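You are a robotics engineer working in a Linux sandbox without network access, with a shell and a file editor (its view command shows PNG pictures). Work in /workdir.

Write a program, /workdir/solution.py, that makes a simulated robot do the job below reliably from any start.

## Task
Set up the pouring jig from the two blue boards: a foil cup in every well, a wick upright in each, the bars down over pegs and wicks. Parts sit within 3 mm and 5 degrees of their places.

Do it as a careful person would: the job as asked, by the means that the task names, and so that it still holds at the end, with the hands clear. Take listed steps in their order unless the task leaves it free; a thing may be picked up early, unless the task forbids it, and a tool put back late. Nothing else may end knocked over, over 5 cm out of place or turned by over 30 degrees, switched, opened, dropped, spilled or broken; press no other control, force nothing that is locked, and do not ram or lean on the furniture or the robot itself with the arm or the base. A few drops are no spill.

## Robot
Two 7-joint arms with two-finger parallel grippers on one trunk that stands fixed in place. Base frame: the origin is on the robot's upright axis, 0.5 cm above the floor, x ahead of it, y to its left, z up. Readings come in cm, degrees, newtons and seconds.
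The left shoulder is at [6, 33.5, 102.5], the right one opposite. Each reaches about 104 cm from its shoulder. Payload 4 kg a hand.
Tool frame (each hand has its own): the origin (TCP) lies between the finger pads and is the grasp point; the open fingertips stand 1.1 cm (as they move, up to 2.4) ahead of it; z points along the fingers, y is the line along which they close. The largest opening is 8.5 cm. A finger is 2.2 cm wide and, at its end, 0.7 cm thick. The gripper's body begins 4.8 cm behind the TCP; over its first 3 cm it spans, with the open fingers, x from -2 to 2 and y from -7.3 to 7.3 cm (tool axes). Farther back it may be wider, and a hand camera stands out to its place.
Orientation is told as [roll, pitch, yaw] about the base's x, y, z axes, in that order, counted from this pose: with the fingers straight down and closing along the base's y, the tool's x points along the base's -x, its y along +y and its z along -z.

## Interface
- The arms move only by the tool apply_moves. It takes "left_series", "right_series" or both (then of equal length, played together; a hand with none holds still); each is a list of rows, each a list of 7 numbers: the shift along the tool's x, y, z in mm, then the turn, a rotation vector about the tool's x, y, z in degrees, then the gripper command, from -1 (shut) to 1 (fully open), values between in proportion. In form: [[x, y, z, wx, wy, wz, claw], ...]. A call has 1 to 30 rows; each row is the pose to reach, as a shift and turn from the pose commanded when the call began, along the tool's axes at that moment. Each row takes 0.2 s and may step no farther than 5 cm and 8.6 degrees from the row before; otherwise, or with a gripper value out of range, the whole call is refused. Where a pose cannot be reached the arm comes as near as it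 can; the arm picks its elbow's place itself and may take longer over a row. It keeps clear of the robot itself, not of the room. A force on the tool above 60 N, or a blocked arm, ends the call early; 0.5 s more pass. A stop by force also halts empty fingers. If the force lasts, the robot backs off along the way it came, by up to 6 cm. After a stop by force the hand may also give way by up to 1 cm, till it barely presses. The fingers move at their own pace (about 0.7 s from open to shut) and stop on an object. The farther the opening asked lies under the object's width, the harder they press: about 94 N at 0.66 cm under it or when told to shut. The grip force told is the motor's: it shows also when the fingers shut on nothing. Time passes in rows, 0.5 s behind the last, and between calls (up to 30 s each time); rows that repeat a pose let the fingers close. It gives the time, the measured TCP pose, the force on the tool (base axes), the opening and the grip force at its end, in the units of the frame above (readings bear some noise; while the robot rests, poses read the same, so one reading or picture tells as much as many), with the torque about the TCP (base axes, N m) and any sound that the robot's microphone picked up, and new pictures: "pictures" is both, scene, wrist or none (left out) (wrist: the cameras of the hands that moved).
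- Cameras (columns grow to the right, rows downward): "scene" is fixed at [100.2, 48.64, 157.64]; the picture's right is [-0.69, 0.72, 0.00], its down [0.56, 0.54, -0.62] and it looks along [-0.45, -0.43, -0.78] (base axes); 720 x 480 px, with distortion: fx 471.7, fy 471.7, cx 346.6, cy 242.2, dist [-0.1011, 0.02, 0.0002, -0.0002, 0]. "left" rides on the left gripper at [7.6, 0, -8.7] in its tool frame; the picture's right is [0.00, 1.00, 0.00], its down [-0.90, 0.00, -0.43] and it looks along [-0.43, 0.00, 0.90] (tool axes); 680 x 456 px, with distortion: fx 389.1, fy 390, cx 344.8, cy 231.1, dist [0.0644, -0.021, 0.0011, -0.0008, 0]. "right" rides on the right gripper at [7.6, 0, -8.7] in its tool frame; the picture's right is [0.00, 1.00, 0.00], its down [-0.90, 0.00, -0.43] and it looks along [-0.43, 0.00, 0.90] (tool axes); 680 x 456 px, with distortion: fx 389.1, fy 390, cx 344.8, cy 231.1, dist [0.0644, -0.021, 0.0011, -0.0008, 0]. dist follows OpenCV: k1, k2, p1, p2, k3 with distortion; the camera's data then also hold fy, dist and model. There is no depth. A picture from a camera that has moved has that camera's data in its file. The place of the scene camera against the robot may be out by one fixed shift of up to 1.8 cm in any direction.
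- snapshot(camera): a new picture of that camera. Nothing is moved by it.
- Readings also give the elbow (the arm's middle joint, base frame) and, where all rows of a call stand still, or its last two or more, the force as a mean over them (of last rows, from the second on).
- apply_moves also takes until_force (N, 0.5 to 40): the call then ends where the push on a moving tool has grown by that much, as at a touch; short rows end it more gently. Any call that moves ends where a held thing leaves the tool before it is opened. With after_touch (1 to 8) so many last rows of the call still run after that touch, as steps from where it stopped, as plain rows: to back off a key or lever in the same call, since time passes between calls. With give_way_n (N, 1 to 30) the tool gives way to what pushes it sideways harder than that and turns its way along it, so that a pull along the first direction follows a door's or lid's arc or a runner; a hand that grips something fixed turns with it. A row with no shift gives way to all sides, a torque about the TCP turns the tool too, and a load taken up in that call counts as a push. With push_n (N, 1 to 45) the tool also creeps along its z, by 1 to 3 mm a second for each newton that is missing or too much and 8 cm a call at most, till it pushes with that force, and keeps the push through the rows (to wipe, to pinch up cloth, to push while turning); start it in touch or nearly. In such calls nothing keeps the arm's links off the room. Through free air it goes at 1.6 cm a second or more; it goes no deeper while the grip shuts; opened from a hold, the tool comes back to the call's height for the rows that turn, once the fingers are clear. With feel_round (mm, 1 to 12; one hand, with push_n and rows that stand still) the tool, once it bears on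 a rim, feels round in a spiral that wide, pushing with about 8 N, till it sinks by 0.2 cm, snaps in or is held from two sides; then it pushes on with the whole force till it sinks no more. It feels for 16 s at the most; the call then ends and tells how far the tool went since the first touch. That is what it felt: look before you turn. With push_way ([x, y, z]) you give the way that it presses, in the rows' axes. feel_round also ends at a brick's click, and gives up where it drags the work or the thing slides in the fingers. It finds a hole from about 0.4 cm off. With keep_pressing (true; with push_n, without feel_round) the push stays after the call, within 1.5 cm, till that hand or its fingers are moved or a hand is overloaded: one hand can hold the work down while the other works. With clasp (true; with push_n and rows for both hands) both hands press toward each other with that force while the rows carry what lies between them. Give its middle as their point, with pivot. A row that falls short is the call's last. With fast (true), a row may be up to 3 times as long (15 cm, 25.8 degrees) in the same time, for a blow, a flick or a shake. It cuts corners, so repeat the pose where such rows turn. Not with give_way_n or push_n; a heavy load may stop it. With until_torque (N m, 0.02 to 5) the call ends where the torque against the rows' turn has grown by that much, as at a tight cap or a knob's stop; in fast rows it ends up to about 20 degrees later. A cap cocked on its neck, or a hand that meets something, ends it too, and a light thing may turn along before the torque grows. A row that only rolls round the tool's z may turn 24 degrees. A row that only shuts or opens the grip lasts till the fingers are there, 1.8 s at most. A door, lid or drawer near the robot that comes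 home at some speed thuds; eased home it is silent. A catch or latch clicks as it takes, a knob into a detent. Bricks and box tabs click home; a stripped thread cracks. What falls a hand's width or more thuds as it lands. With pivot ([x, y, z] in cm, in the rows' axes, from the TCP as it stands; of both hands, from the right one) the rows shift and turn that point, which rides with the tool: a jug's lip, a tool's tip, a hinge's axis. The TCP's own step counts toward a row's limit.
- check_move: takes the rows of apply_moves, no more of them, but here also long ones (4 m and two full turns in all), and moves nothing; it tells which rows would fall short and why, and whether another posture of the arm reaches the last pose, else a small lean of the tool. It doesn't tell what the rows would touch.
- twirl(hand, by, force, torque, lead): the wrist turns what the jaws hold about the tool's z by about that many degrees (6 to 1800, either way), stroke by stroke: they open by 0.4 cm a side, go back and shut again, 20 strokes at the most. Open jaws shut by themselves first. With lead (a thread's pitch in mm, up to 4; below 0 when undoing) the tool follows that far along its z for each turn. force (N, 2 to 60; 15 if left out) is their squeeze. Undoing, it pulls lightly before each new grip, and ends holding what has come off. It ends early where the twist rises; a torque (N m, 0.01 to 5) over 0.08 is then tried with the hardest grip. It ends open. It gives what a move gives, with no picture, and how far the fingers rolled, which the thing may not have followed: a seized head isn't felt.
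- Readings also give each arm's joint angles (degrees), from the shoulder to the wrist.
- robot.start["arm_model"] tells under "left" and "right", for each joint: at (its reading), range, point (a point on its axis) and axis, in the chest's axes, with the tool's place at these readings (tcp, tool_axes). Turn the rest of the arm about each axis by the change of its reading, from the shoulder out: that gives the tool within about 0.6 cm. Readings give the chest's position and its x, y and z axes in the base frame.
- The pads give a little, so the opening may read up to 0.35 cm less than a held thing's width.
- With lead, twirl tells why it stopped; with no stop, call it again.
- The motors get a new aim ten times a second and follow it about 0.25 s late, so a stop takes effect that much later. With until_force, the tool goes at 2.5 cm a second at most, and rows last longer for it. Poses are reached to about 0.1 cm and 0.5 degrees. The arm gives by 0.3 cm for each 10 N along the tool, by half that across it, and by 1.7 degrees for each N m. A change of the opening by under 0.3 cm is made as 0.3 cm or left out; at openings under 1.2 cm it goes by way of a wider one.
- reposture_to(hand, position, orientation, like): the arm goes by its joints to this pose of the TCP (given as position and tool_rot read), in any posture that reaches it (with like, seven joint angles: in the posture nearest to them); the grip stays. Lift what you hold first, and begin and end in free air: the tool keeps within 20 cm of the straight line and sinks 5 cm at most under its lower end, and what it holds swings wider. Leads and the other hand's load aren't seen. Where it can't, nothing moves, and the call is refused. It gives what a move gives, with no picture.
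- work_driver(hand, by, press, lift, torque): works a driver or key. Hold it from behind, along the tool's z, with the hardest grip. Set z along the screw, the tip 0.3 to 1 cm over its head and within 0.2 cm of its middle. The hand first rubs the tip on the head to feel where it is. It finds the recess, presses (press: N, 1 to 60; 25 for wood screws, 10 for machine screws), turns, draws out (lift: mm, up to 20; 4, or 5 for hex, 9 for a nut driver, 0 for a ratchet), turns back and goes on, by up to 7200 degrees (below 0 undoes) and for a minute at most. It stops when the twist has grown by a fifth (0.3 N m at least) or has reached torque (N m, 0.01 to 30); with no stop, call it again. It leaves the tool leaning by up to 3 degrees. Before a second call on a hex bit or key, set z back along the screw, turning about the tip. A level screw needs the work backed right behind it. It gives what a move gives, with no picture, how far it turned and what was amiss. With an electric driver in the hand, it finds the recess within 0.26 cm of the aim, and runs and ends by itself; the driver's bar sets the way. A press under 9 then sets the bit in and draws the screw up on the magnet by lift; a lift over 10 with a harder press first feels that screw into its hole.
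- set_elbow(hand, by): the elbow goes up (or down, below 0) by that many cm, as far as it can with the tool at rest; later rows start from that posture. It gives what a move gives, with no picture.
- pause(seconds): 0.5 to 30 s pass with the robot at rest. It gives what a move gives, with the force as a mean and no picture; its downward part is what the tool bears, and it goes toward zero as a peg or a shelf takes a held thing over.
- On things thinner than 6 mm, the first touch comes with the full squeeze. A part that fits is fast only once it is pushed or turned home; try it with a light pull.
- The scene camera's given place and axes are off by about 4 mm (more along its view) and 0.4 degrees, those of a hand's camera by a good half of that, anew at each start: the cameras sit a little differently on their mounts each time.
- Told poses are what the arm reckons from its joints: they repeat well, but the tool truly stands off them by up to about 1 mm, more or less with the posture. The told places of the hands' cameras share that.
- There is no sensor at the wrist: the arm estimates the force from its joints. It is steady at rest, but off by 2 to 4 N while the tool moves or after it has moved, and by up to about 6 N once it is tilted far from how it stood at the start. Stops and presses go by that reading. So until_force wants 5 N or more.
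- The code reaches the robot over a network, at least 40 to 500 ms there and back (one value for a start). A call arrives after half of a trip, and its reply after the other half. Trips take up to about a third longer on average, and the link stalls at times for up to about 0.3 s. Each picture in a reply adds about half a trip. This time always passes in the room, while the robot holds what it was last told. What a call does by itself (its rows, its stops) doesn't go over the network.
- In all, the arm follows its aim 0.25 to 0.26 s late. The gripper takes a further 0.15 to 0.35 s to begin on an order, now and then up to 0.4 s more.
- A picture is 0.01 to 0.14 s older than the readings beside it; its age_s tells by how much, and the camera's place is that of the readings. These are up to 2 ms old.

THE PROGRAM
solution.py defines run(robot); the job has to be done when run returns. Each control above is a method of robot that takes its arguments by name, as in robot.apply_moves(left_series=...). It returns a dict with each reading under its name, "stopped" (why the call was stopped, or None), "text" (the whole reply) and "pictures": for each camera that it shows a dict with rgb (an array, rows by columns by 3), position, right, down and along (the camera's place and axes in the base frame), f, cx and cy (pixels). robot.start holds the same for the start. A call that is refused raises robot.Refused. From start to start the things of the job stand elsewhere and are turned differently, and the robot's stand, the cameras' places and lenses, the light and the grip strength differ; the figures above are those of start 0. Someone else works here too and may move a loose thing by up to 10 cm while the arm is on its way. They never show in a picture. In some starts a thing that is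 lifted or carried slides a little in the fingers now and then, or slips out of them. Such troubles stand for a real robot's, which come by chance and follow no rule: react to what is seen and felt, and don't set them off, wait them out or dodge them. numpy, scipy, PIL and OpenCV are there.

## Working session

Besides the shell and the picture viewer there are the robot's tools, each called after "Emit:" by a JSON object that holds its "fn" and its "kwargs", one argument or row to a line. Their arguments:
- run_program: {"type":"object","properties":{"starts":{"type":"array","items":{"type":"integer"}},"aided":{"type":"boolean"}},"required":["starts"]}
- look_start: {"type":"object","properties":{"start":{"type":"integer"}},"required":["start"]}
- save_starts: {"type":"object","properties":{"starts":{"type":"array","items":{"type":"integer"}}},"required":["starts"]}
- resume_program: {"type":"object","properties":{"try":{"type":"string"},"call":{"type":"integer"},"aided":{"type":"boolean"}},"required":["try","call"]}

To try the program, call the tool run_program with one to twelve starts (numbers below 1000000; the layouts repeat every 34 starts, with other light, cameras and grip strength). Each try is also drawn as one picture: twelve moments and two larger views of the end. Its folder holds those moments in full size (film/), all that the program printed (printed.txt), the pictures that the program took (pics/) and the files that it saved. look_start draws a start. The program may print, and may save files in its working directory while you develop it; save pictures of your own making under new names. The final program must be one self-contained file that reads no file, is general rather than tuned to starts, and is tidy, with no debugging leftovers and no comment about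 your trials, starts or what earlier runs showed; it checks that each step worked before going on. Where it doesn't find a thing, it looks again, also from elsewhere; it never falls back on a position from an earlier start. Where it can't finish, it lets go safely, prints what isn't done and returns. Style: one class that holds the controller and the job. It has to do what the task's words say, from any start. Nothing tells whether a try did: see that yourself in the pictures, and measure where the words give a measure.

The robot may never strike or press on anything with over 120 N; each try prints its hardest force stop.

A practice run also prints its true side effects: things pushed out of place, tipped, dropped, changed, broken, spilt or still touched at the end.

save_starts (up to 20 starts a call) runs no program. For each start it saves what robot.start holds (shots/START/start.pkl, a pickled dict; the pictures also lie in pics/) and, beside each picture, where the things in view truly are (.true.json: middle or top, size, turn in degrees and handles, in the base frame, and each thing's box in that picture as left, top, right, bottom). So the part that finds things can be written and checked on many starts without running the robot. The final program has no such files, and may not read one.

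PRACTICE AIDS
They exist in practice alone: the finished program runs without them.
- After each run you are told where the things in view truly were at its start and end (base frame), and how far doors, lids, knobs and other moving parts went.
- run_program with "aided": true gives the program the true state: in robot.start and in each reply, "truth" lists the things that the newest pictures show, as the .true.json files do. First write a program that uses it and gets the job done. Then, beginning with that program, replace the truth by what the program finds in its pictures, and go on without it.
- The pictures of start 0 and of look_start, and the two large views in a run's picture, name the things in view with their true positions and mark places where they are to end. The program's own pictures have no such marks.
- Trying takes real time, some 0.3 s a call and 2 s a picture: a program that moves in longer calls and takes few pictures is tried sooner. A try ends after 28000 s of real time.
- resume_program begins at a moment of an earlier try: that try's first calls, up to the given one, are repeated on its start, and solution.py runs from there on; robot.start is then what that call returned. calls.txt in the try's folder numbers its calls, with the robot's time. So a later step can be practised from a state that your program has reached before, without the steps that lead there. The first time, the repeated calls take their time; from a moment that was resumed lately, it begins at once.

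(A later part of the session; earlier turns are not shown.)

```bash
cd /workdir && wc -l src/*.py && cat src/p1.py
```

```text
   13 src/c0.py
   27 src/dbg.py
  357 src/p1.py
   81 src/p2.py
  166 src/p3.py
   47 src/p4.py
  173 src/p5.py
  401 src/p6.py
 1265 total
"""Sets up a tea light pouring jig: a cup in every well, a wick in every cup, bars on top.

Lengths are in cm, angles in degrees, places in the robot's base frame.
"""
from contextlib import suppress
from functools import cache
from itertools import permutations, product
from types import SimpleNamespace as Record

import cv2
import numpy as np
from scipy.spatial.transform import Rotation

# The robot.
HANDS = ("left", "right")
SHOULDER = {"left": np.array([6.0, 33.5, 102.5]), "right": np.array([6.0, -33.5, 102.5])}
UPPER_ARM, FOREARM, WRIST_BACK = 42.1, 31.4, 31.0
WRIST_FAR = 71.8                        # how far the wrist's centre may be from the shoulder
CAMERA_AT = np.array([7.6, 0.0, -8.7])
CAMERA_TILT = 25.5
WIDE_OPEN = 8.5
UP = np.array([0.0, 0.0, 1.0])
DOWN = np.diag([1.0, -1.0, -1.0])       # tool axes with the fingers down and the camera ahead
HAND_BOXES = [(-2.0, 2.0, -4.0, 4.0, -7.8, -4.8), (-4.3, 4.3, -4.3, 4.3, -31.0, -7.8),
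              (3.5, 9.8, -2.2, 2.2, -12.5, -8.0), (4.3, 7.5, -4.7, 4.7, -17.0, -14.0)]
PAD_EDGES = np.array([                  # edges of an open finger that its camera sees, in the tool frame
    [(1.1, 4.91, -2.4), (1.1, 4.91, -0.8)], [(1.1, 4.4, -2.4), (1.1, 4.4, 0.3)],
    [(-1.1, 4.26, -2.4), (-1.1, 4.26, 0.2)], [(-0.4, 4.25, 1.06), (0.4, 4.25, 1.06)],
    [(1.0, 4.38, 0.85), (1.0, 4.75, 0.85)], [(0.68, 4.5, -2.65), (0.68, 4.8, -2.65)]])

# The things. Heights count from the table top.
TABLE_GUESS = 76.0                      # only where the first look begins
JIG_HALF, JIG_TOP, WELL_FLOOR, WELL_RADIUS = np.array([12.5, 7.1]), 1.9, 1.4, 2.1
PEG_TOP, PEG_CAP = 5.5, 5.38
SAFE_HEIGHT = 6.4                       # nothing moves sideways below this
COLUMNS = (-8.7, -2.9, 2.9, 8.7)
WELLS = np.array([(a, b, WELL_FLOOR) for a in COLUMNS for b in (-2.6, 2.6)])
PEGS = np.array([(a, b, PEG_CAP) for a in COLUMNS for b in (-5.9, 5.9)])
BOARD_TOP = 0.8
BOARD_HALF = {"left": np.array([9.75, 9.75]), "right": np.array([13.0, 8.5])}
CUP_RADIUS, CUP_HEIGHT = 1.94, 1.6
WICK_LENGTH, TAB_RADIUS, LYING_TILT = 3.5, 0.625, 98.5
BAR_HALF, BAR_HOLES, HOLE_RADIUS = np.array([7.0, 0.9, 0.45]), (-5.9, -2.6, 2.6, 5.9), 0.475

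# Where a camera looks from: its aim's shift outward and to the left, its distance, its tilt outward
# and to the left, and its spin.
CALIBRATION_STATIONS = [(0, 0, 22, 0, 20, 60), (-7, 0, 22, -10, 0, 25), (0, 0, 22, 0, -20, -60),
                        (0, 9, 22, 20, 0, -25), (0, 0, 17, 8, 0, 0), (0, -9, 22, 10, 0, 10)]
JIG_STATIONS = [(-2, 5, 22, -5, -22, 0), (-2, 4, 22, 25, 0, 0), (-2, -4, 22, 25, 0, 0), (-2, -5, 22, -5, 22, 0),
                (-2, 0, 24, -8, 0, 0)]
BOARD_STATIONS = [(-8, 8, 27, 10, -10, 0), (2, 8, 27, 0, -10, 0), (3, 0, 27, -3, 0, 0),
                  (2, -8, 27, 0, 10, 0), (-8, -8, 27, 10, 10, 0), (-9, 0, 27, 12, 0, 0)]
WIDE_STATIONS = [(17 * np.cos(a) - 3, 19 * np.sin(a), 30, 5, 0, 0) for a in np.radians(range(180, -180, -40))]
CLOSE_STATIONS = [(-1, 0, 21, 18, -18, 0), (-1, 0, 21, 8, 22, 0)]


# ---------------------------------------------------------------- geometry

def unit(v):
    return v / np.linalg.norm(v, axis=-1, keepdims=True)


def turn(axis, degrees):
    return cv2.Rodrigues(np.asarray(axis, float) * np.radians(degrees))[0]


def heading(v):
    return np.degrees(np.arctan2(v[1], v[0]))


def wrap(degrees, period=360.0):
    return (degrees + period / 2) % period - period / 2


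def tilt_of(axis):
    return np.degrees(np.arctan2(np.hypot(axis[0], axis[1]), axis[2]))


def swing(axis):
    """The shortest turn from upright to that axis."""
    return turn(unit(np.array([1e-9 - axis[1], axis[0], 0.0])), tilt_of(axis))


def thing_at(middle, axes, score=1.0):
    """A cup, wick or bar; the last of its axes is upright once it is in place."""
    return Record(middle=middle, axes=axes, axis=axes[:, 2], score=score)


def distance(one, other):
    return np.linalg.norm(one.middle - other.middle)


def placed(pose, points):
    """Points of a thing that stands level at pose (x, y, z, yaw), in the base frame."""
    return np.asarray(points, float) @ turn(UP, pose[3]).T + pose[:3]


def tip_ahead(opening):
    """How far the finger tips stand ahead of the TCP."""
    return np.interp(opening, [1.8, 3.0, 4.5, 6.0, 8.5], [2.42, 2.35, 2.17, 1.88, 1.1])


def finger_boxes(opening):
    """One finger and its links as boxes in the tool frame: (half x, y from, y to, z from, z to)."""
    y, z = opening / 2, tip_ahead(opening)
    return [(1.1, y, y + 0.7, z - 1.2, z), (1.15, y, y + 1.35, z - 3.75, z - 1.2),
            (1.4, y, y + 3.2, z - 5.2, z - 3.75), (1.9, min(y, 2.0), min(y + 5.6, 7.3), -7.8, z - 5.2)]


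def outline(half, z, step):
    """Points round a rectangle, and the outward direction at each."""
    points, normals = [], []
    for axis, sign in product((0, 1), (-1, 1)):
        for along in np.arange(0.6 - half[1 - axis], half[1 - axis] - 0.5, step):
            point, normal = np.array([along, along, z]), np.zeros(3)
            point[axis], normal[axis] = sign * half[axis], sign
            points.append(point)
            normals.append(normal)
    return np.array(points), np.array(normals)


# ---------------------------------------------------------------- pictures

def make_view(picture, opening, camera):
    """A hand camera's picture with its corrected place and the pixels that the fingers leave free."""
    axes = np.stack([picture[k] for k in ("right", "down", "along")], 1).astype(float)
    view = Record(rgb=picture["rgb"].astype(np.float32), told=(np.array(picture["position"], float), axes),
                  focal=np.array([picture["f"], picture["fy"]]), dist=picture["dist"],
                  middle=np.array([picture["cx"], picture["cy"]]))
    view.log = np.log(cv2.GaussianBlur(view.rgb, (0, 0), 0.7) + 12)
    view.blue = view.log[..., 2] - view.log[..., 0]
    view.pale = (view.log[..., 0] + view.log[..., 2]) / 2 - np.abs(view.blue - camera.grey)
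    on_tool = mounted(Record(**{**vars(view), "told": camera.told}), camera.mount)
    hidden = np.zeros(view.blue.shape, np.uint8)
    for (x, y0, y1, z0, z1), side in product(finger_boxes(opening), (-1, 1)):
        corners = product((-x, x), (side * y0, side * y1), (max(z0, -6.0), min(z1 + 0.6, tip_ahead(opening))))
        cv2.fillConvexPoly(hidden, cv2.convexHull(project(on_tool, list(corners)).astype(np.int32)), 1)
    hidden = cv2.dilate(hidden, np.ones((15, 15), np.uint8))
    hidden[:3], hidden[-3:], hidden[:, :3], hidden[:, -3:] = 1, 1, 1, 1
    view.free = (1 - hidden).astype(np.float32)
    return mounted(view, camera.mount)


def mounted(view, mount):
    """The view with its camera shifted and turned by mount, in the camera's own axes."""
    eye, axes = view.told
    view.eye = eye + axes @ mount[:3]
    view.axes = axes @ Rotation.from_rotvec(mount[3:], degrees=True).as_matrix()
    return view


def project(view, points):
    local = (np.asarray(points, float) - view.eye) @ view.axes
    x, y = np.moveaxis(local[..., :2] / np.maximum(local[..., 2:], 0.5), -1, 0)
    k1, k2, p1, p2, k3 = view.dist
    r = np.minimum(x * x + y * y, 2.0)
    gain = 1 + r * (k1 + r * (k2 + r * k3))
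    bent = [x * gain + 2 * p1 * x * y + p2 * (r + 2 * x * x), y * gain + 2 * p2 * x * y + p1 * (r + 2 * y * y)]
    return np.stack(bent, -1) * view.focal + view.middle


def scale_at(view, point):
    """Pixels per cm at that point."""
    return view.focal[0] / max((point - view.eye) @ view.axes[:, 2], 3.0)


def sample(image, pixels):
    grid = np.ascontiguousarray(pixels, np.float32).reshape(len(pixels) if pixels.ndim > 1 else 1, -1, 2)
    values = cv2.remap(image, grid, None, cv2.INTER_LINEAR, borderMode=cv2.BORDER_REPLICATE)
    return values.reshape(pixels.shape[:-1] + image.shape[2:])


def in_sight(view, points):
    return sample(view.free, project(view, points)) > 0.99


def level_grid(middle, half, step):
    """A level grid of points round middle; rows run along x."""
    xs, ys = (np.arange(-h, h + step / 2, step) for h in half)
    return np.stack(np.broadcast_arrays(xs[:, None], ys[None], 0.0), -1) + middle


def crest(profiles):
    """Where each row is highest, counted from its middle to a part of a sample, and how high."""
    rows, best = np.arange(len(profiles)), profiles[:, 1:-1].argmax(1) + 1
    a, b, c = (profiles[rows, best + k] for k in (-1, 0, 1))
    part = np.clip((a - c) / np.minimum(2 * (a - 2 * b + c), -1e-9), -1, 1)
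    return best + part - (profiles.shape[1] - 1) / 2, np.where((b >= a) & (b >= c), b, 0.0)


def cross_cuts(view, points, tangents, reach):
    """Short pixel lines across a curve: their middles, directions and samples half a pixel apart."""
    pixels = project(view, points)
    along = unit(project(view, points + 0.05 * tangents) - pixels + 1e-9)
    across = np.stack([-along[:, 1], along[:, 0]], 1)
    count = int(2 * reach * scale_at(view, points.mean(0))) + 4
    return pixels, across, pixels[:, None] + across[:, None] * np.arange(-count, count + 1)[:, None] / 2


def find_edges(view, points, tangents, reach):
    """The sharpest change of colour across a curve: pixels, directions across, and which count."""
    pixels, across, cuts = cross_cuts(view, points, tangents, reach)
    colours = cv2.GaussianBlur(sample(view.rgb, cuts), (9, 1), 1.6)
    shift, sharp = crest(np.linalg.norm(colours[:, 2:] - colours[:, :-2], axis=2))
    return pixels + across * shift[:, None] / 2, across, (sharp > 4) & (sample(view.free, cuts).min(1) > 0.99)


def find_spot(view, image, point, radius, reach):
    """The round bright spot of image nearest to a point: its pixel and its contrast."""
    scale, pixel = scale_at(view, point), project(view, point)
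    size, span = radius * scale, int(reach * scale) + 2
    pad = int(4 * size) + 2
    steps = np.arange(-span - pad, span + pad + 1.0)
    patch = sample(image, np.stack(np.meshgrid(steps, steps), -1) + pixel)
    blob = cv2.GaussianBlur(patch, (0, 0), 0.6 * size) - cv2.GaussianBlur(patch, (0, 0), 1.1 * size)
    blob = blob[pad:-pad, pad:-pad]
    row, column = np.unravel_index(blob.argmax(), blob.shape)
    shift, contrast = crest(np.array([blob[row], blob[:, column]]))
    return pixel + shift, contrast.min() * (sample(view.free, pixel + shift) > 0.99)


def robust_fit(misses, state, scale, stiffness):
    """Gauss-Newton steps in which large misses count less and less; stiffness draws the state to zero."""
    state = np.array(state, float)
    spring = np.eye(len(state)) * stiffness
    for width in scale * np.array([4.0, 2.5, 1.5, 1.0, 1.0, 1.0]):
        miss = misses(state)
        slopes = np.stack([(misses(state + 1e-3 * step) - miss) / 1e-3 for step in np.eye(len(state))], 1)
        weighed = slopes / (1 + (miss[:, None] / width) ** 2)
        state -= np.linalg.solve(weighed.T @ slopes + spring + 1e-3 * np.eye(len(state)),
                                 weighed.T @ miss + spring @ state)
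    return state


def stamp(points, weights, step):
    """A filter kernel that sums weights at these level offsets."""
    cells = np.round(points[:, :2] / step).astype(int)
    half = np.abs(cells).max()
    kernel = np.zeros((2 * half + 1, 2 * half + 1), np.float32)
    np.add.at(kernel, tuple((cells + half).T), weights)
    return kernel


def slide(image, kernel):
    return cv2.filter2D(image.astype(np.float32), -1, kernel, borderType=cv2.BORDER_REPLICATE)


def ring_scores(view, grid, step, radius, faint):
    """For each point of a level grid, how much of a ring round it is lined with edges (1 at most)."""
    pixels = project(view, grid)
    flat = cv2.GaussianBlur(sample(view.log, pixels), (0, 0), 0.6)
    edge = ((np.gradient(flat, axis=0) + 1j * np.gradient(flat, axis=1)) ** 2).mean(2)
    edge *= sample(view.free, pixels) / (np.abs(edge) + faint ** 2)
    angles = np.linspace(0, 2 * np.pi, 180, endpoint=False)
    ring = radius * np.stack([np.cos(angles), np.sin(angles)], 1)
    return (slide(edge.real, stamp(ring, np.cos(2 * angles) / 180, step))
            + slide(edge.imag, stamp(ring, np.sin(2 * angles) / 180, step)))


# ---------------------------------------------------------------- finding the jig and the boards

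def search_jig(views, table, middle, half):
    """The pose at which eight rings lie like the wells, or None."""
    step = 0.16
    grid = level_grid([*middle[:2], table + JIG_TOP], half, step)
    rings = np.max([ring_scores(v, grid + UP * rise, step, radius, 0.025) for v in views
                    for rise, radius in ((0.0, WELL_RADIUS), (WELL_FLOOR + CUP_HEIGHT - JIG_TOP, CUP_RADIUS))], 0)
    rings = cv2.GaussianBlur(cv2.dilate(rings, np.ones((3, 3), np.uint8)), (0, 0), 0.8)
    best, pose = 0.38, None
    for yaw in np.arange(-180.0, 0.0, 1.5):
        score = slide(rings, stamp(WELLS @ turn(UP, yaw).T, 1 / 8, step))
        if score.max() > best:
            best, pose = score.max(), np.array([*grid.reshape(-1, 3)[score.argmax()][:2], table, yaw])
    return pose


def jig_marks(view, pose, reach):
    """The jig's peg caps and top edges in a view: their points on the jig, pixels and directions."""
    points, normals = outline(JIG_HALF, JIG_TOP, 1.2)
    world, outward = placed(pose, points), normals @ turn(UP, pose[3]).T
    pixels, across, good = find_edges(view, world, np.cross(UP, outward), reach)
    good &= ((view.eye - world) * outward).sum(1) < 0
    marks = list(zip(points[good], pixels[good], across[good]))
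    for peg in PEGS:
        pixel, contrast = find_spot(view, view.blue, placed(pose, peg), 0.22, reach)
        if contrast > 0.04:
            marks += [(peg, pixel, way) for way in np.eye(2)]
    return [np.array([m[k] for m in marks]).reshape(-1, size) for k, size in enumerate((3, 2, 2))]


def mark_misses(view, pose, marks):
    points, pixels, across = marks
    return ((project(view, placed(pose, points)) - pixels) * across).sum(1)


def fit_jig(views, pose, reaches=(0.5, 0.25), freedom=3):
    """Refines the jig's x, y and yaw (with freedom 4, also its height); tells if its marks agree."""
    ways = np.eye(4)[[0, 1, 3, 2][:freedom]]
    for reach in reaches:
        marks = [jig_marks(v, pose, reach) for v in views]

        def misses(x):
            return np.concatenate([mark_misses(v, pose + x @ ways, m) for v, m in zip(views, marks)])
        pose = pose + robust_fit(misses, np.zeros(freedom), 3 * reach, 0.3) @ ways
    agree = np.abs(misses(np.zeros(freedom))) < 2.5
    return pose, agree.sum() > max(9, 0.55 * len(agree))


def calibrate(views, pose, camera):
    """Sets the camera's true place and its grey from its finger pads and views all round the jig.

    Gives the jig's pose, or None where the views do not agree on one.
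    """
    pads = Record(**{**vars(views[0]), "told": camera.told, "free": np.ones_like(views[0].free),
                     "rgb": np.mean([v.rgb for v in views], 0)})
    ends = np.concatenate([PAD_EDGES, PAD_EDGES * [1, -1, 1]])
    points = np.linspace(ends[:, 0], ends[:, 1], 6).reshape(-1, 3)
    tangents = np.tile(unit(ends[:, 1] - ends[:, 0]), (6, 1))
    state = np.r_[fit_jig(views, pose, (1.0, 0.6), 4)[0], camera.mount]
    for reach, scale, pad_weight in ((0.6, 1.5, 0), (0.3, 0.6, 0), (0.3, 1.0, 4), (0.2, 0.6, 4)):
        marks = [jig_marks(mounted(v, state[4:]), state[:4], reach) for v in views]
        pixels, across, good = find_edges(mounted(pads, state[4:]), points, tangents, reach / 2.5)

        def misses(x):
            on_jig = [mark_misses(mounted(v, x[4:]), x[:4], m) for v, m in zip(views, marks)]
            on_pads = ((project(mounted(pads, x[4:]), points) - pixels) * across).sum(1)[good]
            return np.concatenate(on_jig + [on_pads] * pad_weight)
        state = robust_fit(misses, state, scale, scale ** 2 * np.repeat([0, 20, 60], [4, 5, 1]))
    fits = [(np.abs(mark_misses(mounted(v, state[4:]), state[:4], m)) < 1.5).sum() for v, m in zip(views, marks)]
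    if np.median(fits) < 18:
        return None
    camera.mount = state[4:]
    face = list(product([1.1], (-4.65, 4.65), np.linspace(-2.3, 0.0, 8)))
    red, _, blue = np.log(sample(pads.rgb, project(mounted(pads, camera.mount), face)).mean(0) + 12)
    camera.grey = blue - red
    return state[:4]


def search_board(views, table, middle, half, board_half):
    """The pose of the blue rectangle of that size, or None."""
    step = 0.3
    grid = level_grid([*middle[:2], table + BOARD_TOP], half, step)
    slope, seen = np.zeros((2,) + grid.shape[:2]), 1e-6
    for view in views:
        pixels = project(view, grid)
        change = np.array(np.gradient(cv2.GaussianBlur(sample(view.blue, pixels), (0, 0), 0.8)))
        free = sample(view.free, pixels)
        slope, seen = slope + free * change / (np.hypot(*change) + 0.12), seen + free
    points, normals = outline(board_half, 0.0, step)
    best, pose = 0.3, None
    for yaw in np.arange(-180.0, 0.0, 1.5):
        spin = turn(UP, yaw).T
        score = sum(slide(slope[k] / seen, stamp(points @ spin, -(normals @ spin)[:, k] / len(points), step))
                    for k in (0, 1))
        if score.max() > best:
            best, pose = score.max(), np.array([*grid.reshape(-1, 3)[score.argmax()][:2], table, yaw])
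    return pose
```

```bash
cd /workdir && cat src/p5.py
```

```text
# ---------------------------------------------------------------- planning the hand's poses

def tool_axes(azimuth, lean):
    """Fingers that lean toward that azimuth, with the camera on top (underneath for a lean below 0)."""
    return turn(UP, azimuth) @ turn([0, -1, 0], lean) @ DOWN


def twist_of(hand, pose):
    """How far the hand is turned from having its camera on the side away from the shoulder."""
    m = pose[1] @ DOWN
    return wrap(heading([m[0, 0] + m[1, 1], m[1, 0] - m[0, 1]]) - heading(pose[0] - SHOULDER[hand]))


def strain(hand, pose):
    """How awkward a pose is for the arm; infinite where it is out of reach."""
    wrist = pose[0] - WRIST_BACK * pose[1][:, 2] - SHOULDER[hand]
    far, twist = np.linalg.norm(wrist), abs(twist_of(hand, pose))
    if not 28 < far < WRIST_FAR or twist > 135:
        return np.inf
    droop = np.degrees(np.arccos((FOREARM ** 2 + far ** 2 - UPPER_ARM ** 2) / (2 * FOREARM * far)))
    forearm = turn(UP, heading(wrist)) @ turn([0, 1, 0], tilt_of(wrist) + droop)
    fingers = forearm.T @ pose[1][:, 2]
    if tilt_of(fingers) > 108:
        return np.inf
    return 0.6 * (twist / 135) ** 2 + 0.12 * max(far - 69, 0) + 2.0 * max(0.4 - fingers[0], 0)


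def view_pose(hand, point, distance, out, side, spin):
    """The pose from which the camera sees a point, tilted outward and sideways about as asked."""
    options = []
    for extra in np.arange(-20.0, 60.0, 2.5):
        camera = (turn(UP, heading(point - SHOULDER[hand])) @ turn([0, -1, 0], out + extra)
                  @ turn([1, 0, 0], side) @ turn(UP, spin))
        axes = camera @ tool_axes(0, CAMERA_TILT)
        pose = point + distance * camera[:, 2] - axes @ CAMERA_AT, axes
        options.append((strain(hand, pose) + abs(extra) / 25, pose))
    cost, pose = min(options, key=lambda o: o[0])
    return pose if np.isfinite(cost) else None


@cache
def hand_points(opening):
    """Points on the hand's surface in the tool frame, and the margin that each stands for."""
    boxes = [(box, 1.5) for box in HAND_BOXES]
    for (x, y0, y1, z0, z1), step in zip(finger_boxes(opening), (0.3, 0.5, 1.0, 1.5)):
        boxes += [((-x, x, side * y0, side * y1, z0, z1), step) for side in (-1, 1)]
    points, margins = [], []
    for box, step in boxes:
        ends = np.reshape(box, (3, 2))
        grid = np.array(list(product(*(np.linspace(a, b, int(abs(b - a) / step) + 2) for a, b in ends))))
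        grid = grid[np.isclose(grid[..., None], ends).any((1, 2))]
        points.append(grid)
        margins.append(np.full(len(grid), 0.6 * (step - 0.3)))
    return np.concatenate(points), np.concatenate(margins)


def block(middle, axes, half):
    return Record(middle=middle, axes=axes, half=np.array(half), radius=None)


def tube(middle, axis, radius, half):
    """A ring of that radius about an axis; half holds its half width and half height."""
    return Record(middle=middle, axes=swing(axis), half=np.array(half), radius=radius)


def slab(pose, half, top):
    return block(pose[:3], turn(UP, pose[3]), [*half, top])


def cup_solids(cup):
    return [tube(cup.middle, cup.axis, CUP_RADIUS - 0.06, (0.06, CUP_HEIGHT / 2))]


def wick_solids(wick):
    return [tube(wick.middle, wick.axis, 0.0, (0.15, WICK_LENGTH / 2)), tube(foot_of(wick), wick.axis, 0.0, (TAB_RADIUS, 0.1))]


def bar_solids(bar):
    return [block(bar.middle - 0.4 * UP, bar.axes, BAR_HALF + [0, 0, 0.4])]


def gaps(points, solid):
    local = np.abs((points - solid.middle) @ solid.axes)
    if solid.radius is not None:
        local = np.stack([np.abs(np.hypot(local[:, 0], local[:, 1]) - solid.radius), local[:, 2]], 1)
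    beyond = local - solid.half
    return np.linalg.norm(np.maximum(beyond, 0), axis=1) + np.minimum(beyond.max(1), 0)


def crowding(pose, opening, solids):
    """What the narrow gaps round the hand cost; infinite where the hand would touch."""
    points, margins = hand_points(opening)
    points = pose[0] + points @ pose[1].T
    low = points[:, 2] < points[:, 2].min() + SAFE_HEIGHT
    least = np.array([(gaps(points[low], solid) - margins[low]).min() for solid in solids])
    return np.inf if least.min() < 0.02 else 5.0 * (np.maximum(0.6 - least, 0) ** 2).sum()


def cheapest(hand, options, opening, solids):
    """Of options (cost, pose), the one that costs least with the arm's strain and the crowding added."""
    best = np.inf, None
    for cost, pose in sorted(((cost + strain(hand, pose), pose) for cost, pose in options), key=lambda o: o[0]):
        if cost >= best[0]:
            break
        best = min(best, (cost + crowding(pose, opening, solids), pose), key=lambda o: o[0])
    return best


def lowest(pose, opening):
    points, margins = hand_points(opening)
    return pose[0][2] + (points @ pose[1][2] - margins).min()


def tips_at(point, axes, opening):
    """The pose with the middle of the finger tips at that point."""
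    return point - axes[:, 2] * tip_ahead(opening), axes


def shifted(pose, shift):
    return pose[0] + shift, pose[1]


def carried(pose, point, rotation, goal):
    """The pose after a point that rides with the hand has been turned about and brought to goal."""
    return goal + rotation @ (pose[0] - point), rotation @ pose[1]


def path_between(hand, start, end, pace):
    """Poses a row apart, on which the wrist never winds past its stop and level things stay level."""
    spin = (twist_of(hand, end) - twist_of(hand, start)
            + wrap(heading(end[0] - SHOULDER[hand]) - heading(start[0] - SHOULDER[hand])))
    rest = Rotation.from_matrix(start[1].T @ turn(UP, -spin) @ end[1]).as_rotvec(degrees=True)
    count = int(max(np.linalg.norm(end[0] - start[0]) / pace, (abs(spin) + np.linalg.norm(rest)) / 8.2)) + 1
    return [(start[0] + part * (end[0] - start[0]), turn(UP, part * spin) @ start[1] @ turn(rest, part))
            for part in np.arange(1, count + 1) / count]


def grip_poses(kind, thing, grip):
    """The poses, all round a thing, in which the hand holds it with that grip."""
    _, lean, ahead, height = grip
    return [tips_at(thing.middle + thing.axes @ turn(UP, azimuth) @ [ahead, 0, height],
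                    thing.axes @ tool_axes(azimuth, lean), kind.width) for azimuth in kind.azimuths]


def crossing_poses(wick, lean):
    """Options (cost, pose) for pinching a lying wick with the fingers at that angle to its stem."""
    options = []
    for roll, along, depth in product((0, -8, 8, -16, 16), np.arange(1.0, 3.3, 0.3), (0.6, 0.3, 0.22, 0.15)):
        axes = wick.axes @ tool_axes(heading(wick.axis) + roll + 180 * (lean < 0), lean)
        through = unit(axes[:, 2] - (axes[:, 2] @ wick.axis) * wick.axis)
        corner = 1.1 * np.clip(axes[:, 0] @ through / 0.3, -1, 1) * axes[:, 0]
        options.append((abs(roll) / 12 + 0.08 / depth ** 2 + 2 * max(along - 2.6, 0),
                        tips_at(foot_of(wick) + along * wick.axis + depth * through - corner, axes, 0.0)))
    return options


# How each kind of part is found and held. A grip is (cost, lean, and the finger tips' place from
# the part's middle: ahead and up). Level is the height of a seated part's middle.
CUP = Record(name="cup", hand="left", search=search_cups, fit=fit_cup, solids=cup_solids,
             width=3.85, opening=4.6, release=4.3, hang=1.0, azimuths=range(0, 360, 10),
             grips=[(abs(lean - 20) / 15, lean, 0.0, 1.1 * np.sin(np.radians(lean)) - 0.25) for lean in (10, 20, 30, 40)],
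             seats=WELLS[:, :2], level=WELL_FLOOR + CUP_HEIGHT / 2, drop=0.12, span=5.0, pace=0.5)
WICK = Record(name="wick", hand="right", search=search_wicks, fit=fit_wick, solids=wick_solids,
              width=0.2, opening=1.3, release=1.3, hang=2.6, azimuths=range(0, 360, 15),
              grips=[(abs(lean - 10) / 20, lean, 0.0, 0.6 + lean / 200) for lean in (0, 10, 20, 30, 38, 46)],
              seats=WELLS[:, :2], level=WELL_FLOOR + 0.05 + WICK_LENGTH / 2, drop=0.08, span=3.0, pace=0.5)
BAR = Record(name="bar", hand="right", search=search_bars, fit=fit_bar, solids=bar_solids,
             width=1.8, opening=2.6, release=2.6, hang=0.6, azimuths=(0, 180),
             grips=[(abs(lean - 20) / 20 - ahead / 2, lean, ahead, 1.1 * np.sin(np.radians(lean)) - 0.37)
                    for lean in (10, 20, 30, 38, 46) for ahead in (0.0, -1.5, -3.0)],
             seats=np.array([(a, 0.0) for a in COLUMNS]), level=WELL_FLOOR + CUP_HEIGHT + BAR_HALF[2], drop=0.15, span=8.0, pace=0.2)
```

```bash
cd /workdir && cat src/p6.py
```

```text
class JigSetter:
    """The controller and the job. A step that did not work raises RuntimeError."""

    def __init__(self, robot):
        self.robot, self.state = robot, robot.start
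        self.aim = {hand: self.pose(hand) for hand in HANDS}
        self.opening = dict.fromkeys(HANDS, WIDE_OPEN)
        self.camera = {hand: self.told_camera(hand) for hand in HANDS}
        self.table = TABLE_GUESS
        self.jig, self.board = {}, {}
        self.loose = {kind.name: [] for kind in (CUP, WICK, BAR)}
        self.seated = {kind.name: set() for kind in (CUP, WICK, BAR)}
        self.held = None
        self.failed = []

    # ------------------------------------------------------------ moving

    def pose(self, hand):
        turned = Rotation.from_euler("xyz", self.state[hand + "_tool_rot"], degrees=True).as_matrix()
        return np.array(self.state[hand + "_position"], float), turned @ np.diag([-1.0, 1.0, -1.0])

    def arrived(self, hand):
        (position, axes), (aim, aim_axes) = self.pose(hand), self.aim[hand]
        return np.linalg.norm(position - aim) < 0.2 and np.linalg.norm(axes - aim_axes) < 0.025

    def send(self, hand, poses, **options):
        position, axes = self.aim[hand]
        rows = [[*(10 * (p - position) @ axes), *Rotation.from_matrix(axes.T @ a).as_rotvec(degrees=True),
                 2 * self.opening[hand] / WIDE_OPEN - 1] for p, a in poses]
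        self.state = self.robot.apply_moves(**{hand + "_series": np.array(rows).tolist()}, **options)
        self.aim[hand] = self.pose(hand) if self.state["stopped"] else poses[-1]

    def follow(self, hand, poses, **options):
        """Runs the hand through these poses, one a row; tells whether it got to the last."""
        for first in range(0, len(poses), 21):
            self.send(hand, poses[first:first + 21], **options)
            if not self.arrived(hand):
                self.send(hand, [self.aim[hand]] * 2)
            if self.state["stopped"] or not self.arrived(hand):
                self.aim[hand] = self.pose(hand)
                return False
        return True

    def move(self, hand, pose, pace, **options):
        return self.follow(hand, path_between(hand, self.aim[hand], pose, pace) + [pose], **options)

    def raised(self, pose):
        """The pose, lifted till the hand and what it holds are over the pegs."""
        floor = self.table + SAFE_HEIGHT + (self.held.kind.hang if self.held else 0.0)
        return shifted(pose, UP * max(floor - lowest(pose, 2.0), 0.0))

    def travel(self, hand, pose):
        """Goes to a pose, or right over it, without ever coming below the safe height."""
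        for _ in range(2):
            path = path_between(hand, self.aim[hand], self.raised(pose), 3.0 if self.held else 4.0)
            there = self.follow(hand, [self.raised(p) for p in path + path[-1:]])
            self.check_hold()
            if there:
                return
        raise RuntimeError(f"the {hand} hand did not get where it was sent")

    def rise(self, hand):
        for _ in range(2):
            if self.move(hand, self.raised(self.aim[hand]), 1.2):
                return

    def grip(self, hand, opening):
        self.opening[hand] = opening
        self.follow(hand, [self.aim[hand]])

    def park(self, hand):
        azimuth = 40 * np.sign(SHOULDER[hand][1])
        self.travel(hand, (SHOULDER[hand] + turn(UP, azimuth) @ [50, 0, 6], tool_axes(azimuth, 5)))

    # ------------------------------------------------------------ looking

    def told_camera(self, hand):
        picture, (position, axes) = self.robot.snapshot(camera=hand)["pictures"][hand], self.pose(hand)
        own = np.stack([picture[k] for k in ("right", "down", "along")], 1)
        return Record(told=((picture["position"] - position) @ axes, axes.T @ own), mount=np.zeros(6), grey=0.0)

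    def picture(self, hand):
        picture = self.robot.snapshot(camera=hand)["pictures"][hand]
        return make_view(picture, self.state[hand + "_gripper_width"], self.camera[hand])

    def look(self, hand, middle, stations):
        """Pictures of a place from stations (aim outward, aim to the left, distance, tilts, spin)."""
        self.opening[hand] = self.opening[hand] if self.held else WIDE_OPEN
        middle, views = np.array([*middle[:2], self.table + 1.5]), []
        outward = turn(UP, heading(middle - SHOULDER[hand]))
        for ahead, aside, *station in stations:
            pose = view_pose(hand, middle + outward @ [ahead, aside, 0], *station)
            if pose is not None:
                with suppress(RuntimeError):
                    self.travel(hand, pose)
                views.append(self.picture(hand))
        if not views:
            raise RuntimeError(f"a place is too far for the {hand} camera")
        return views

    def find_jig(self, hand, views):
        """Searches these views for the jig, then looks at it from right above."""
        pose = search_jig(views, self.table, (66, 0), (30, 45))
        if pose is not None:
            views = self.look(hand, pose, [(-3, 0, 30, 0, 0, 0), (-3, 0, 28, 12, 15, 0)])
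            pose = search_jig(views[:1], self.table, pose, (24, 24))
        if pose is None:
            raise RuntimeError("the jig is not in sight")
        return pose, views

    def get_bearings(self):
        """Finds the table, the jig and the boards, and learns how each camera truly sits."""
        over = {}
        for hand in HANDS:
            over[hand] = self.look(hand, [62, 0.8 * SHOULDER[hand][1]], [(0, 0, 44, 0, 0, 0)])
        for hand, other in (("right", "left"), ("left", "right")):
            self.park(other)
            pose, views = self.find_jig(hand, over["left"] + over["right"])
            self.jig[hand] = calibrate(views + self.look(hand, pose, CALIBRATION_STATIONS), pose, self.camera[hand])
            if self.jig[hand] is None:
                raise RuntimeError("the pictures of the jig do not agree")
            self.table = self.jig[hand][2]
        views = [mounted(view, self.camera[hand].mount) for hand in HANDS for view in over[hand]]
        for hand in HANDS:
            self.board[hand] = search_board(views, self.table, (64, SHOULDER[hand][1]), (32, 45), BOARD_HALF[hand])
            if self.board[hand] is None:
                raise RuntimeError("a blue board is not in sight")

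    def track_jig(self, hand, views):
        """Brings the jig's pose up to date; where it has been moved, finds it anew and tells so."""
        pose, found = fit_jig(views, self.jig[hand])
        moved = not found
        if moved:
            pose, views = self.find_jig(hand, self.look(hand, self.jig[hand], [(-3, 0, 40, 0, 0, 0)]))
            pose, found = fit_jig(views, np.r_[pose[:2], self.jig[hand][2], pose[3]], (0.8, 0.5, 0.25))
            pose[3] = self.jig[hand][3] + wrap(pose[3] - self.jig[hand][3], 180)
        if not found:
            raise RuntimeError("the jig is not in sight")
        self.jig[hand] = pose
        return moved

    def seat(self, kind, index):
        """A part of that kind as it is to end up."""
        jig = self.jig[kind.hand]
        return thing_at(placed(jig, [*kind.seats[index], kind.level]), turn(UP, jig[3] + 90))

    def inspect(self, kind):
        """Looks at the jig from all sides, and notes which seats hold a part that sits right."""
        hand = kind.hand
        views = self.look(hand, self.jig[hand], JIG_STATIONS)
        if self.track_jig(hand, views):
            views = self.look(hand, self.jig[hand], JIG_STATIONS)
        self.seated[kind.name] = {index for index in range(len(kind.seats)) if self.sits(kind, index, views)}
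        return views

    def sits(self, kind, index, views):
        seat = self.seat(kind, index)
        part = kind.fit(views, seat)
        print("sits", kind.name, index, len(views), np.round(part.middle - seat.middle, 2), round(tilt_of(part.axis), 1), round(part.score, 2))  # DEBUG
        return part.score > 0.45 and distance(part, seat) < 0.3 and tilt_of(part.axis) < 5

    def survey(self, kind, views):
        """Finds the loose parts on and round the board and the jig; looks farther where some are missing."""
        hand, empty = kind.hand, len(kind.seats) - len(self.seated[kind.name])
        board, jig = self.board[hand], self.jig[hand]
        views = views + self.look(hand, board, BOARD_STATIONS)
        for wider in (False, True):
            if wider:
                views = views + self.look(hand, board, WIDE_STATIONS)
            found = kind.search(views, self.table, (board + jig) / 2, np.abs(board - jig)[:2] / 2 + 22 + 8 * wider)
            self.loose[kind.name] = [
                part for part in found
                if min(gaps(part.middle[None], solid)[0] for solid in self.furniture(hand)[1:]) < 11 + 7 * wider
                and all(distance(part, self.seat(kind, index)) > 1.2 for index in self.seated[kind.name])]
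            print("survey", kind.name, [(np.round(p.middle, 1).tolist(), round(tilt_of(p.axis)), round(float(p.score), 2)) for p in self.loose[kind.name]])  # DEBUG
            if sum(part.score > 0.75 for part in self.loose[kind.name]) >= empty:
                break
        if kind is WICK:
            self.loose["bar"] = search_bars(views, self.table, board, (24, 24))

    # ------------------------------------------------------------ choosing grasps

    def furniture(self, hand):
        """The table, the jig and that hand's board."""
        jig = self.jig[hand]
        return [block(jig[:3] - 10 * UP, np.eye(3), (200, 200, 10)), slab(jig, JIG_HALF, JIG_TOP),
                slab(np.r_[self.board[hand][:2], jig[2], self.board[hand][3]], BOARD_HALF[hand], BOARD_TOP)]

    def solids(self, hand, but):
        """All that the hand has to keep off, but for one part."""
        solids = self.furniture(hand) + [tube(peg, UP, 0.0, (0.25, PEG_TOP))
                                         for peg in placed(self.jig[hand], PEGS * [1, 1, 0])]
        for kind in (CUP, WICK, BAR):
            for part in self.loose[kind.name] + [self.seat(kind, index) for index in self.seated[kind.name]]:
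                if part is not but:
                    solids += kind.solids(part)
        return solids

    def doubt(self, pose):
        """What it costs to try a grasp again that is like one that failed."""
        return sum(2.0 * max(1 - np.linalg.norm(pose[1] - axes), 0) for position, axes in self.failed
                   if np.linalg.norm(pose[0] - position) < 3)

    def best_pose(self, kind, part, grip, opening, solids):
        options = [(self.doubt(pose), pose) for pose in grip_poses(kind, part, grip)]
        return cheapest(kind.hand, options, opening, solids)

    def plan_transfer(self, kind, part, goal):
        """The best poses in which to take a part and to set it down at goal."""
        solids, plans = self.solids(kind.hand, part), []
        for grip in kind.grips:
            take_cost, take = self.best_pose(kind, part, grip, kind.opening, solids)
            put_cost, put = self.best_pose(kind, goal, grip, kind.release, solids)
            plans.append((grip[0] + take_cost + put_cost, take, put))
        cost, take, put = min(plans, key=lambda p: p[0])
        if not np.isfinite(cost):
            raise RuntimeError(f"no grasp reaches a {kind.name} and its seat")
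        return take, put

    def free_spots(self, wick):
        """Places on the wicks' board that are far from all else."""
        board = np.r_[self.board["right"][:2], self.jig["right"][2], self.board["right"][3]]
        spots = placed(board, level_grid([0, 0, BOARD_TOP], BOARD_HALF["right"] - 3, 0.5).reshape(-1, 3))
        room = np.min([gaps(spots + 1.5 * UP, solid) for solid in self.solids("right", wick)[3:]], 0)
        return peaks(room, spots, min(4.0, room.max() - 0.1), 5.0, 4)

    def plan_righting(self, wick):
        """Poses in which to take a lying wick and stand it up; failing that, to lay it down handier."""
        solids = self.solids("right", wick)
        spots, foot, plans = self.free_spots(wick), foot_of(wick), []
        for lean in np.r_[np.arange(20, 150, 7.5), -np.arange(20, 150, 7.5)]:
            options = [(cost + self.doubt(pose), pose) for cost, pose in crossing_poses(wick, lean)]
            if tilt_of(-options[0][1][1][:, 2]) > 62:
                continue
            take_cost, take = cheapest("right", options, WICK.opening, solids + wick_solids(wick)[1:])
            if take is None:
                continue
            upright = wick.axes.T @ take[1]
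            options = []
            for spot, azimuth in product(spots, range(0, 360, 15)):
                for slant in (0, 10, 20):
                    rotation = turn(UP, azimuth) @ turn(upright[:, 1], -slant * np.sign(lean)) @ wick.axes.T
                    goal = spot + UP * (0.15 + TAB_RADIUS * np.sin(np.radians(slant)))
                    options.append(((slant / 20) ** 2 + (abs(lean) - slant) / 30, carried(take, foot, rotation, goal)))
                rotation = turn(UP, azimuth) @ turn(unit(np.cross(UP, wick.axis)), LYING_TILT - tilt_of(wick.axis))
                awry = abs(wrap(heading(-rotation @ wick.axis) - heading(spot - SHOULDER["right"])))
                options.append((5 + awry / 30, carried(take, wick.middle, rotation, spot + 0.7 * UP)))
            put_cost, put = cheapest("right", options, WICK.release, solids)
            plans.append((take_cost + put_cost, take, put))
        cost, take, put = min(plans + [(np.inf, None, None)], key=lambda p: p[0])
        if not np.isfinite(cost):
            raise RuntimeError("no grasp reaches a lying wick")
        print("righting", round(cost, 1), [(round(tilt_of(-p[1][:, 2])), round(twist_of("right", p))) for p in (take, put)])  # DEBUG
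        return take, put

    # ------------------------------------------------------------ taking and placing

    def approach(self, kind, part, plan):
        """Measures a part from close by, plans with it, and makes sure from right above that it is still there."""
        hand = kind.hand
        views = self.look(hand, part.middle, CLOSE_STATIONS)
        found = [p for p in kind.search(views, self.table, part.middle, (kind.span, kind.span)) if distance(p, part) < 1.5]
        if not found:
            raise RuntimeError(f"a {kind.name} is not where it was seen")
        vars(part).update(vars(max(found, key=lambda p: p.score - distance(p, part) / 3)))
        take, put = plan()
        self.travel(hand, take)
        view = self.picture(hand)
        again = kind.fit([view], part)
        print("approach", kind.name, np.round(part.middle, 2), round(part.score, 2), np.round(again.middle - part.middle, 2), round(again.score, 2), round(tilt_of(-put[1][:, 2])))  # DEBUG
        if again.score < 0.5 or distance(again, part) > 0.6:
            raise RuntimeError(f"a {kind.name} has been moved")
        return shifted(take, kind.fit(views + [view], part).middle - part.middle), put

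    def take(self, kind, pose, touch=False):
        """Goes down round a part, grips it and lifts it. With touch, the fingers first feel for the surface."""
        hand, closing = kind.hand, pose[1][:, 1]
        self.failed.append(pose)
        near = shifted(pose, 1.5 * (UP - closing[2] * closing))
        self.grip(hand, kind.opening)
        path = [self.raised(near)] + path_between(hand, self.raised(near), near, 0.5) + path_between(hand, near, pose, 0.3)
        reached = self.follow(hand, path + [pose], until_force=8)
        if touch and self.pose(hand)[0][2] < pose[0][2] + 0.2:
            if not (reached and self.move(hand, shifted(pose, -0.6 * UP), 0.08, until_force=6)):
                self.move(hand, shifted(self.aim[hand], 0.1 * UP), 0.3)
        elif not reached:
            raise RuntimeError(f"something is in the way beside a {kind.name}")
        self.close_on(kind)
        self.held = Record(kind=kind, taken=self.aim[hand])
        self.rise(hand)
        self.check_hold()

    def close_on(self, kind):
        """Grips a part. On a foil cup the fingers come in by tiny steps, only till they feel it."""
        if kind is not CUP:
            return self.grip(kind.hand, max(kind.width - 0.6, 0.0))
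        for opening in (3.84, 3.79, 3.74, 3.69, 3.64):
            if self.opening[kind.hand] < opening + 0.35:
                self.grip(kind.hand, opening + 0.4)
            self.grip(kind.hand, opening)
            if self.state[kind.hand + "_grip_force"] > 0.35:
                return
        raise RuntimeError("the fingers found no cup")

    def check_hold(self):
        if self.held:
            kind = self.held.kind
            if "left the" in (self.state["stopped"] or "") or not 0.4 < self.state[kind.hand + "_gripper_width"] / kind.width < 2:
                self.held = None
                raise RuntimeError(f"the {kind.name} is not in the fingers")

    def put(self, pose):
        """Lowers what is held to that pose, lets go and rises clear."""
        kind, hand = self.held.kind, self.held.kind.hand
        over, near = self.raised(pose), shifted(pose, 0.8 * UP)
        path = path_between(hand, self.aim[hand], over, 0.5) + [over] + path_between(hand, over, near, kind.pace)
        reached = self.follow(hand, path + path_between(hand, near, pose, 0.2) + [pose], until_force=8)
        self.check_hold()
        if not reached and self.pose(hand)[0][2] > pose[0][2] + 0.4:
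            raise RuntimeError(f"a {kind.name} caught on something on its way down")
        self.held = None
        self.grip(hand, kind.release)
        self.rise(hand)

    def transfer(self, kind, part, index):
        hand, planned = kind.hand, self.seat(kind, index)
        take, put = self.approach(kind, part, lambda: self.plan_transfer(kind, part, planned))
        self.take(kind, take)
        self.loose[kind.name] = [p for p in self.loose[kind.name] if p is not part]
        self.travel(hand, put)
        view = self.picture(hand)
        if self.track_jig(hand, [view]):
            raise RuntimeError("the jig has been moved")
        seat = self.seat(kind, index)
        self.put(carried(put, planned.middle, seat.axes @ planned.axes.T, seat.middle + kind.drop * UP))
        self.grip(hand, WIDE_OPEN)
        self.sits(kind, index, [self.picture(hand)])
        self.failed.pop()
        self.seated[kind.name].add(index)

    def stand_up(self, wick):
        take, put = self.approach(WICK, wick, lambda: self.plan_righting(wick))
        flat = min(gaps((take[0] + hand_points(0.0)[0] @ take[1].T), s).min() for s in self.furniture("right")) < 0.35
        self.take(WICK, take, flat)
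        self.travel("right", put)
        self.put(put)
        self.failed.pop()
        rotation = put[1] @ take[1].T
        vars(wick).update(vars(thing_at(put[0] + rotation @ (wick.middle - take[0]), swing(rotation @ wick.axis))))
        if tilt_of(wick.axis) < 30:
            vars(wick).update(vars(wick_on(foot_of(wick), UP, 1.0)))

    def let_go(self, hand):
        """Puts back what the hand still holds, and leaves it open over the pegs."""
        self.rise(hand)
        if self.held:
            with suppress(RuntimeError):
                self.travel(hand, self.held.taken)
                self.put(shifted(self.held.taken, 0.1 * UP))
        if self.held:
            kind, self.held = self.held.kind, None
            self.grip(hand, kind.release)
        self.rise(hand)

    # ------------------------------------------------------------ the job

    def fill(self, kind):
        """Brings a part to every seat of that kind; tells whether all of them sit right in the end."""
        self.table = self.jig[kind.hand][2]
        for _ in range(3):
            try:
                done = set(self.seated[kind.name])  # TEMP
                views = self.inspect(kind)
                self.seated[kind.name] |= done  # TEMP
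                empty = [i for i in range(len(kind.seats)) if i not in self.seated[kind.name]]
                if not empty:
                    return True
                self.survey(kind, views)
                for part in sorted(self.loose[kind.name][:len(empty)], key=lambda p: tilt_of(p.axis) > 10):
                    for _ in range(3):
                        if kind is WICK and tilt_of(part.axis) > 10:
                            self.stand_up(part)
                    self.transfer(kind, part, empty.pop())
            except RuntimeError as mishap:
                print(f"Looking again: {mishap}.")
                self.let_go(kind.hand)
        return False

    def run(self):
        self.get_bearings()
        self.fill(CUP)
        self.park("left")
        if self.fill(WICK):
            self.fill(BAR)
        self.park("right")


def run(robot):
    JigSetter(robot).run()
```

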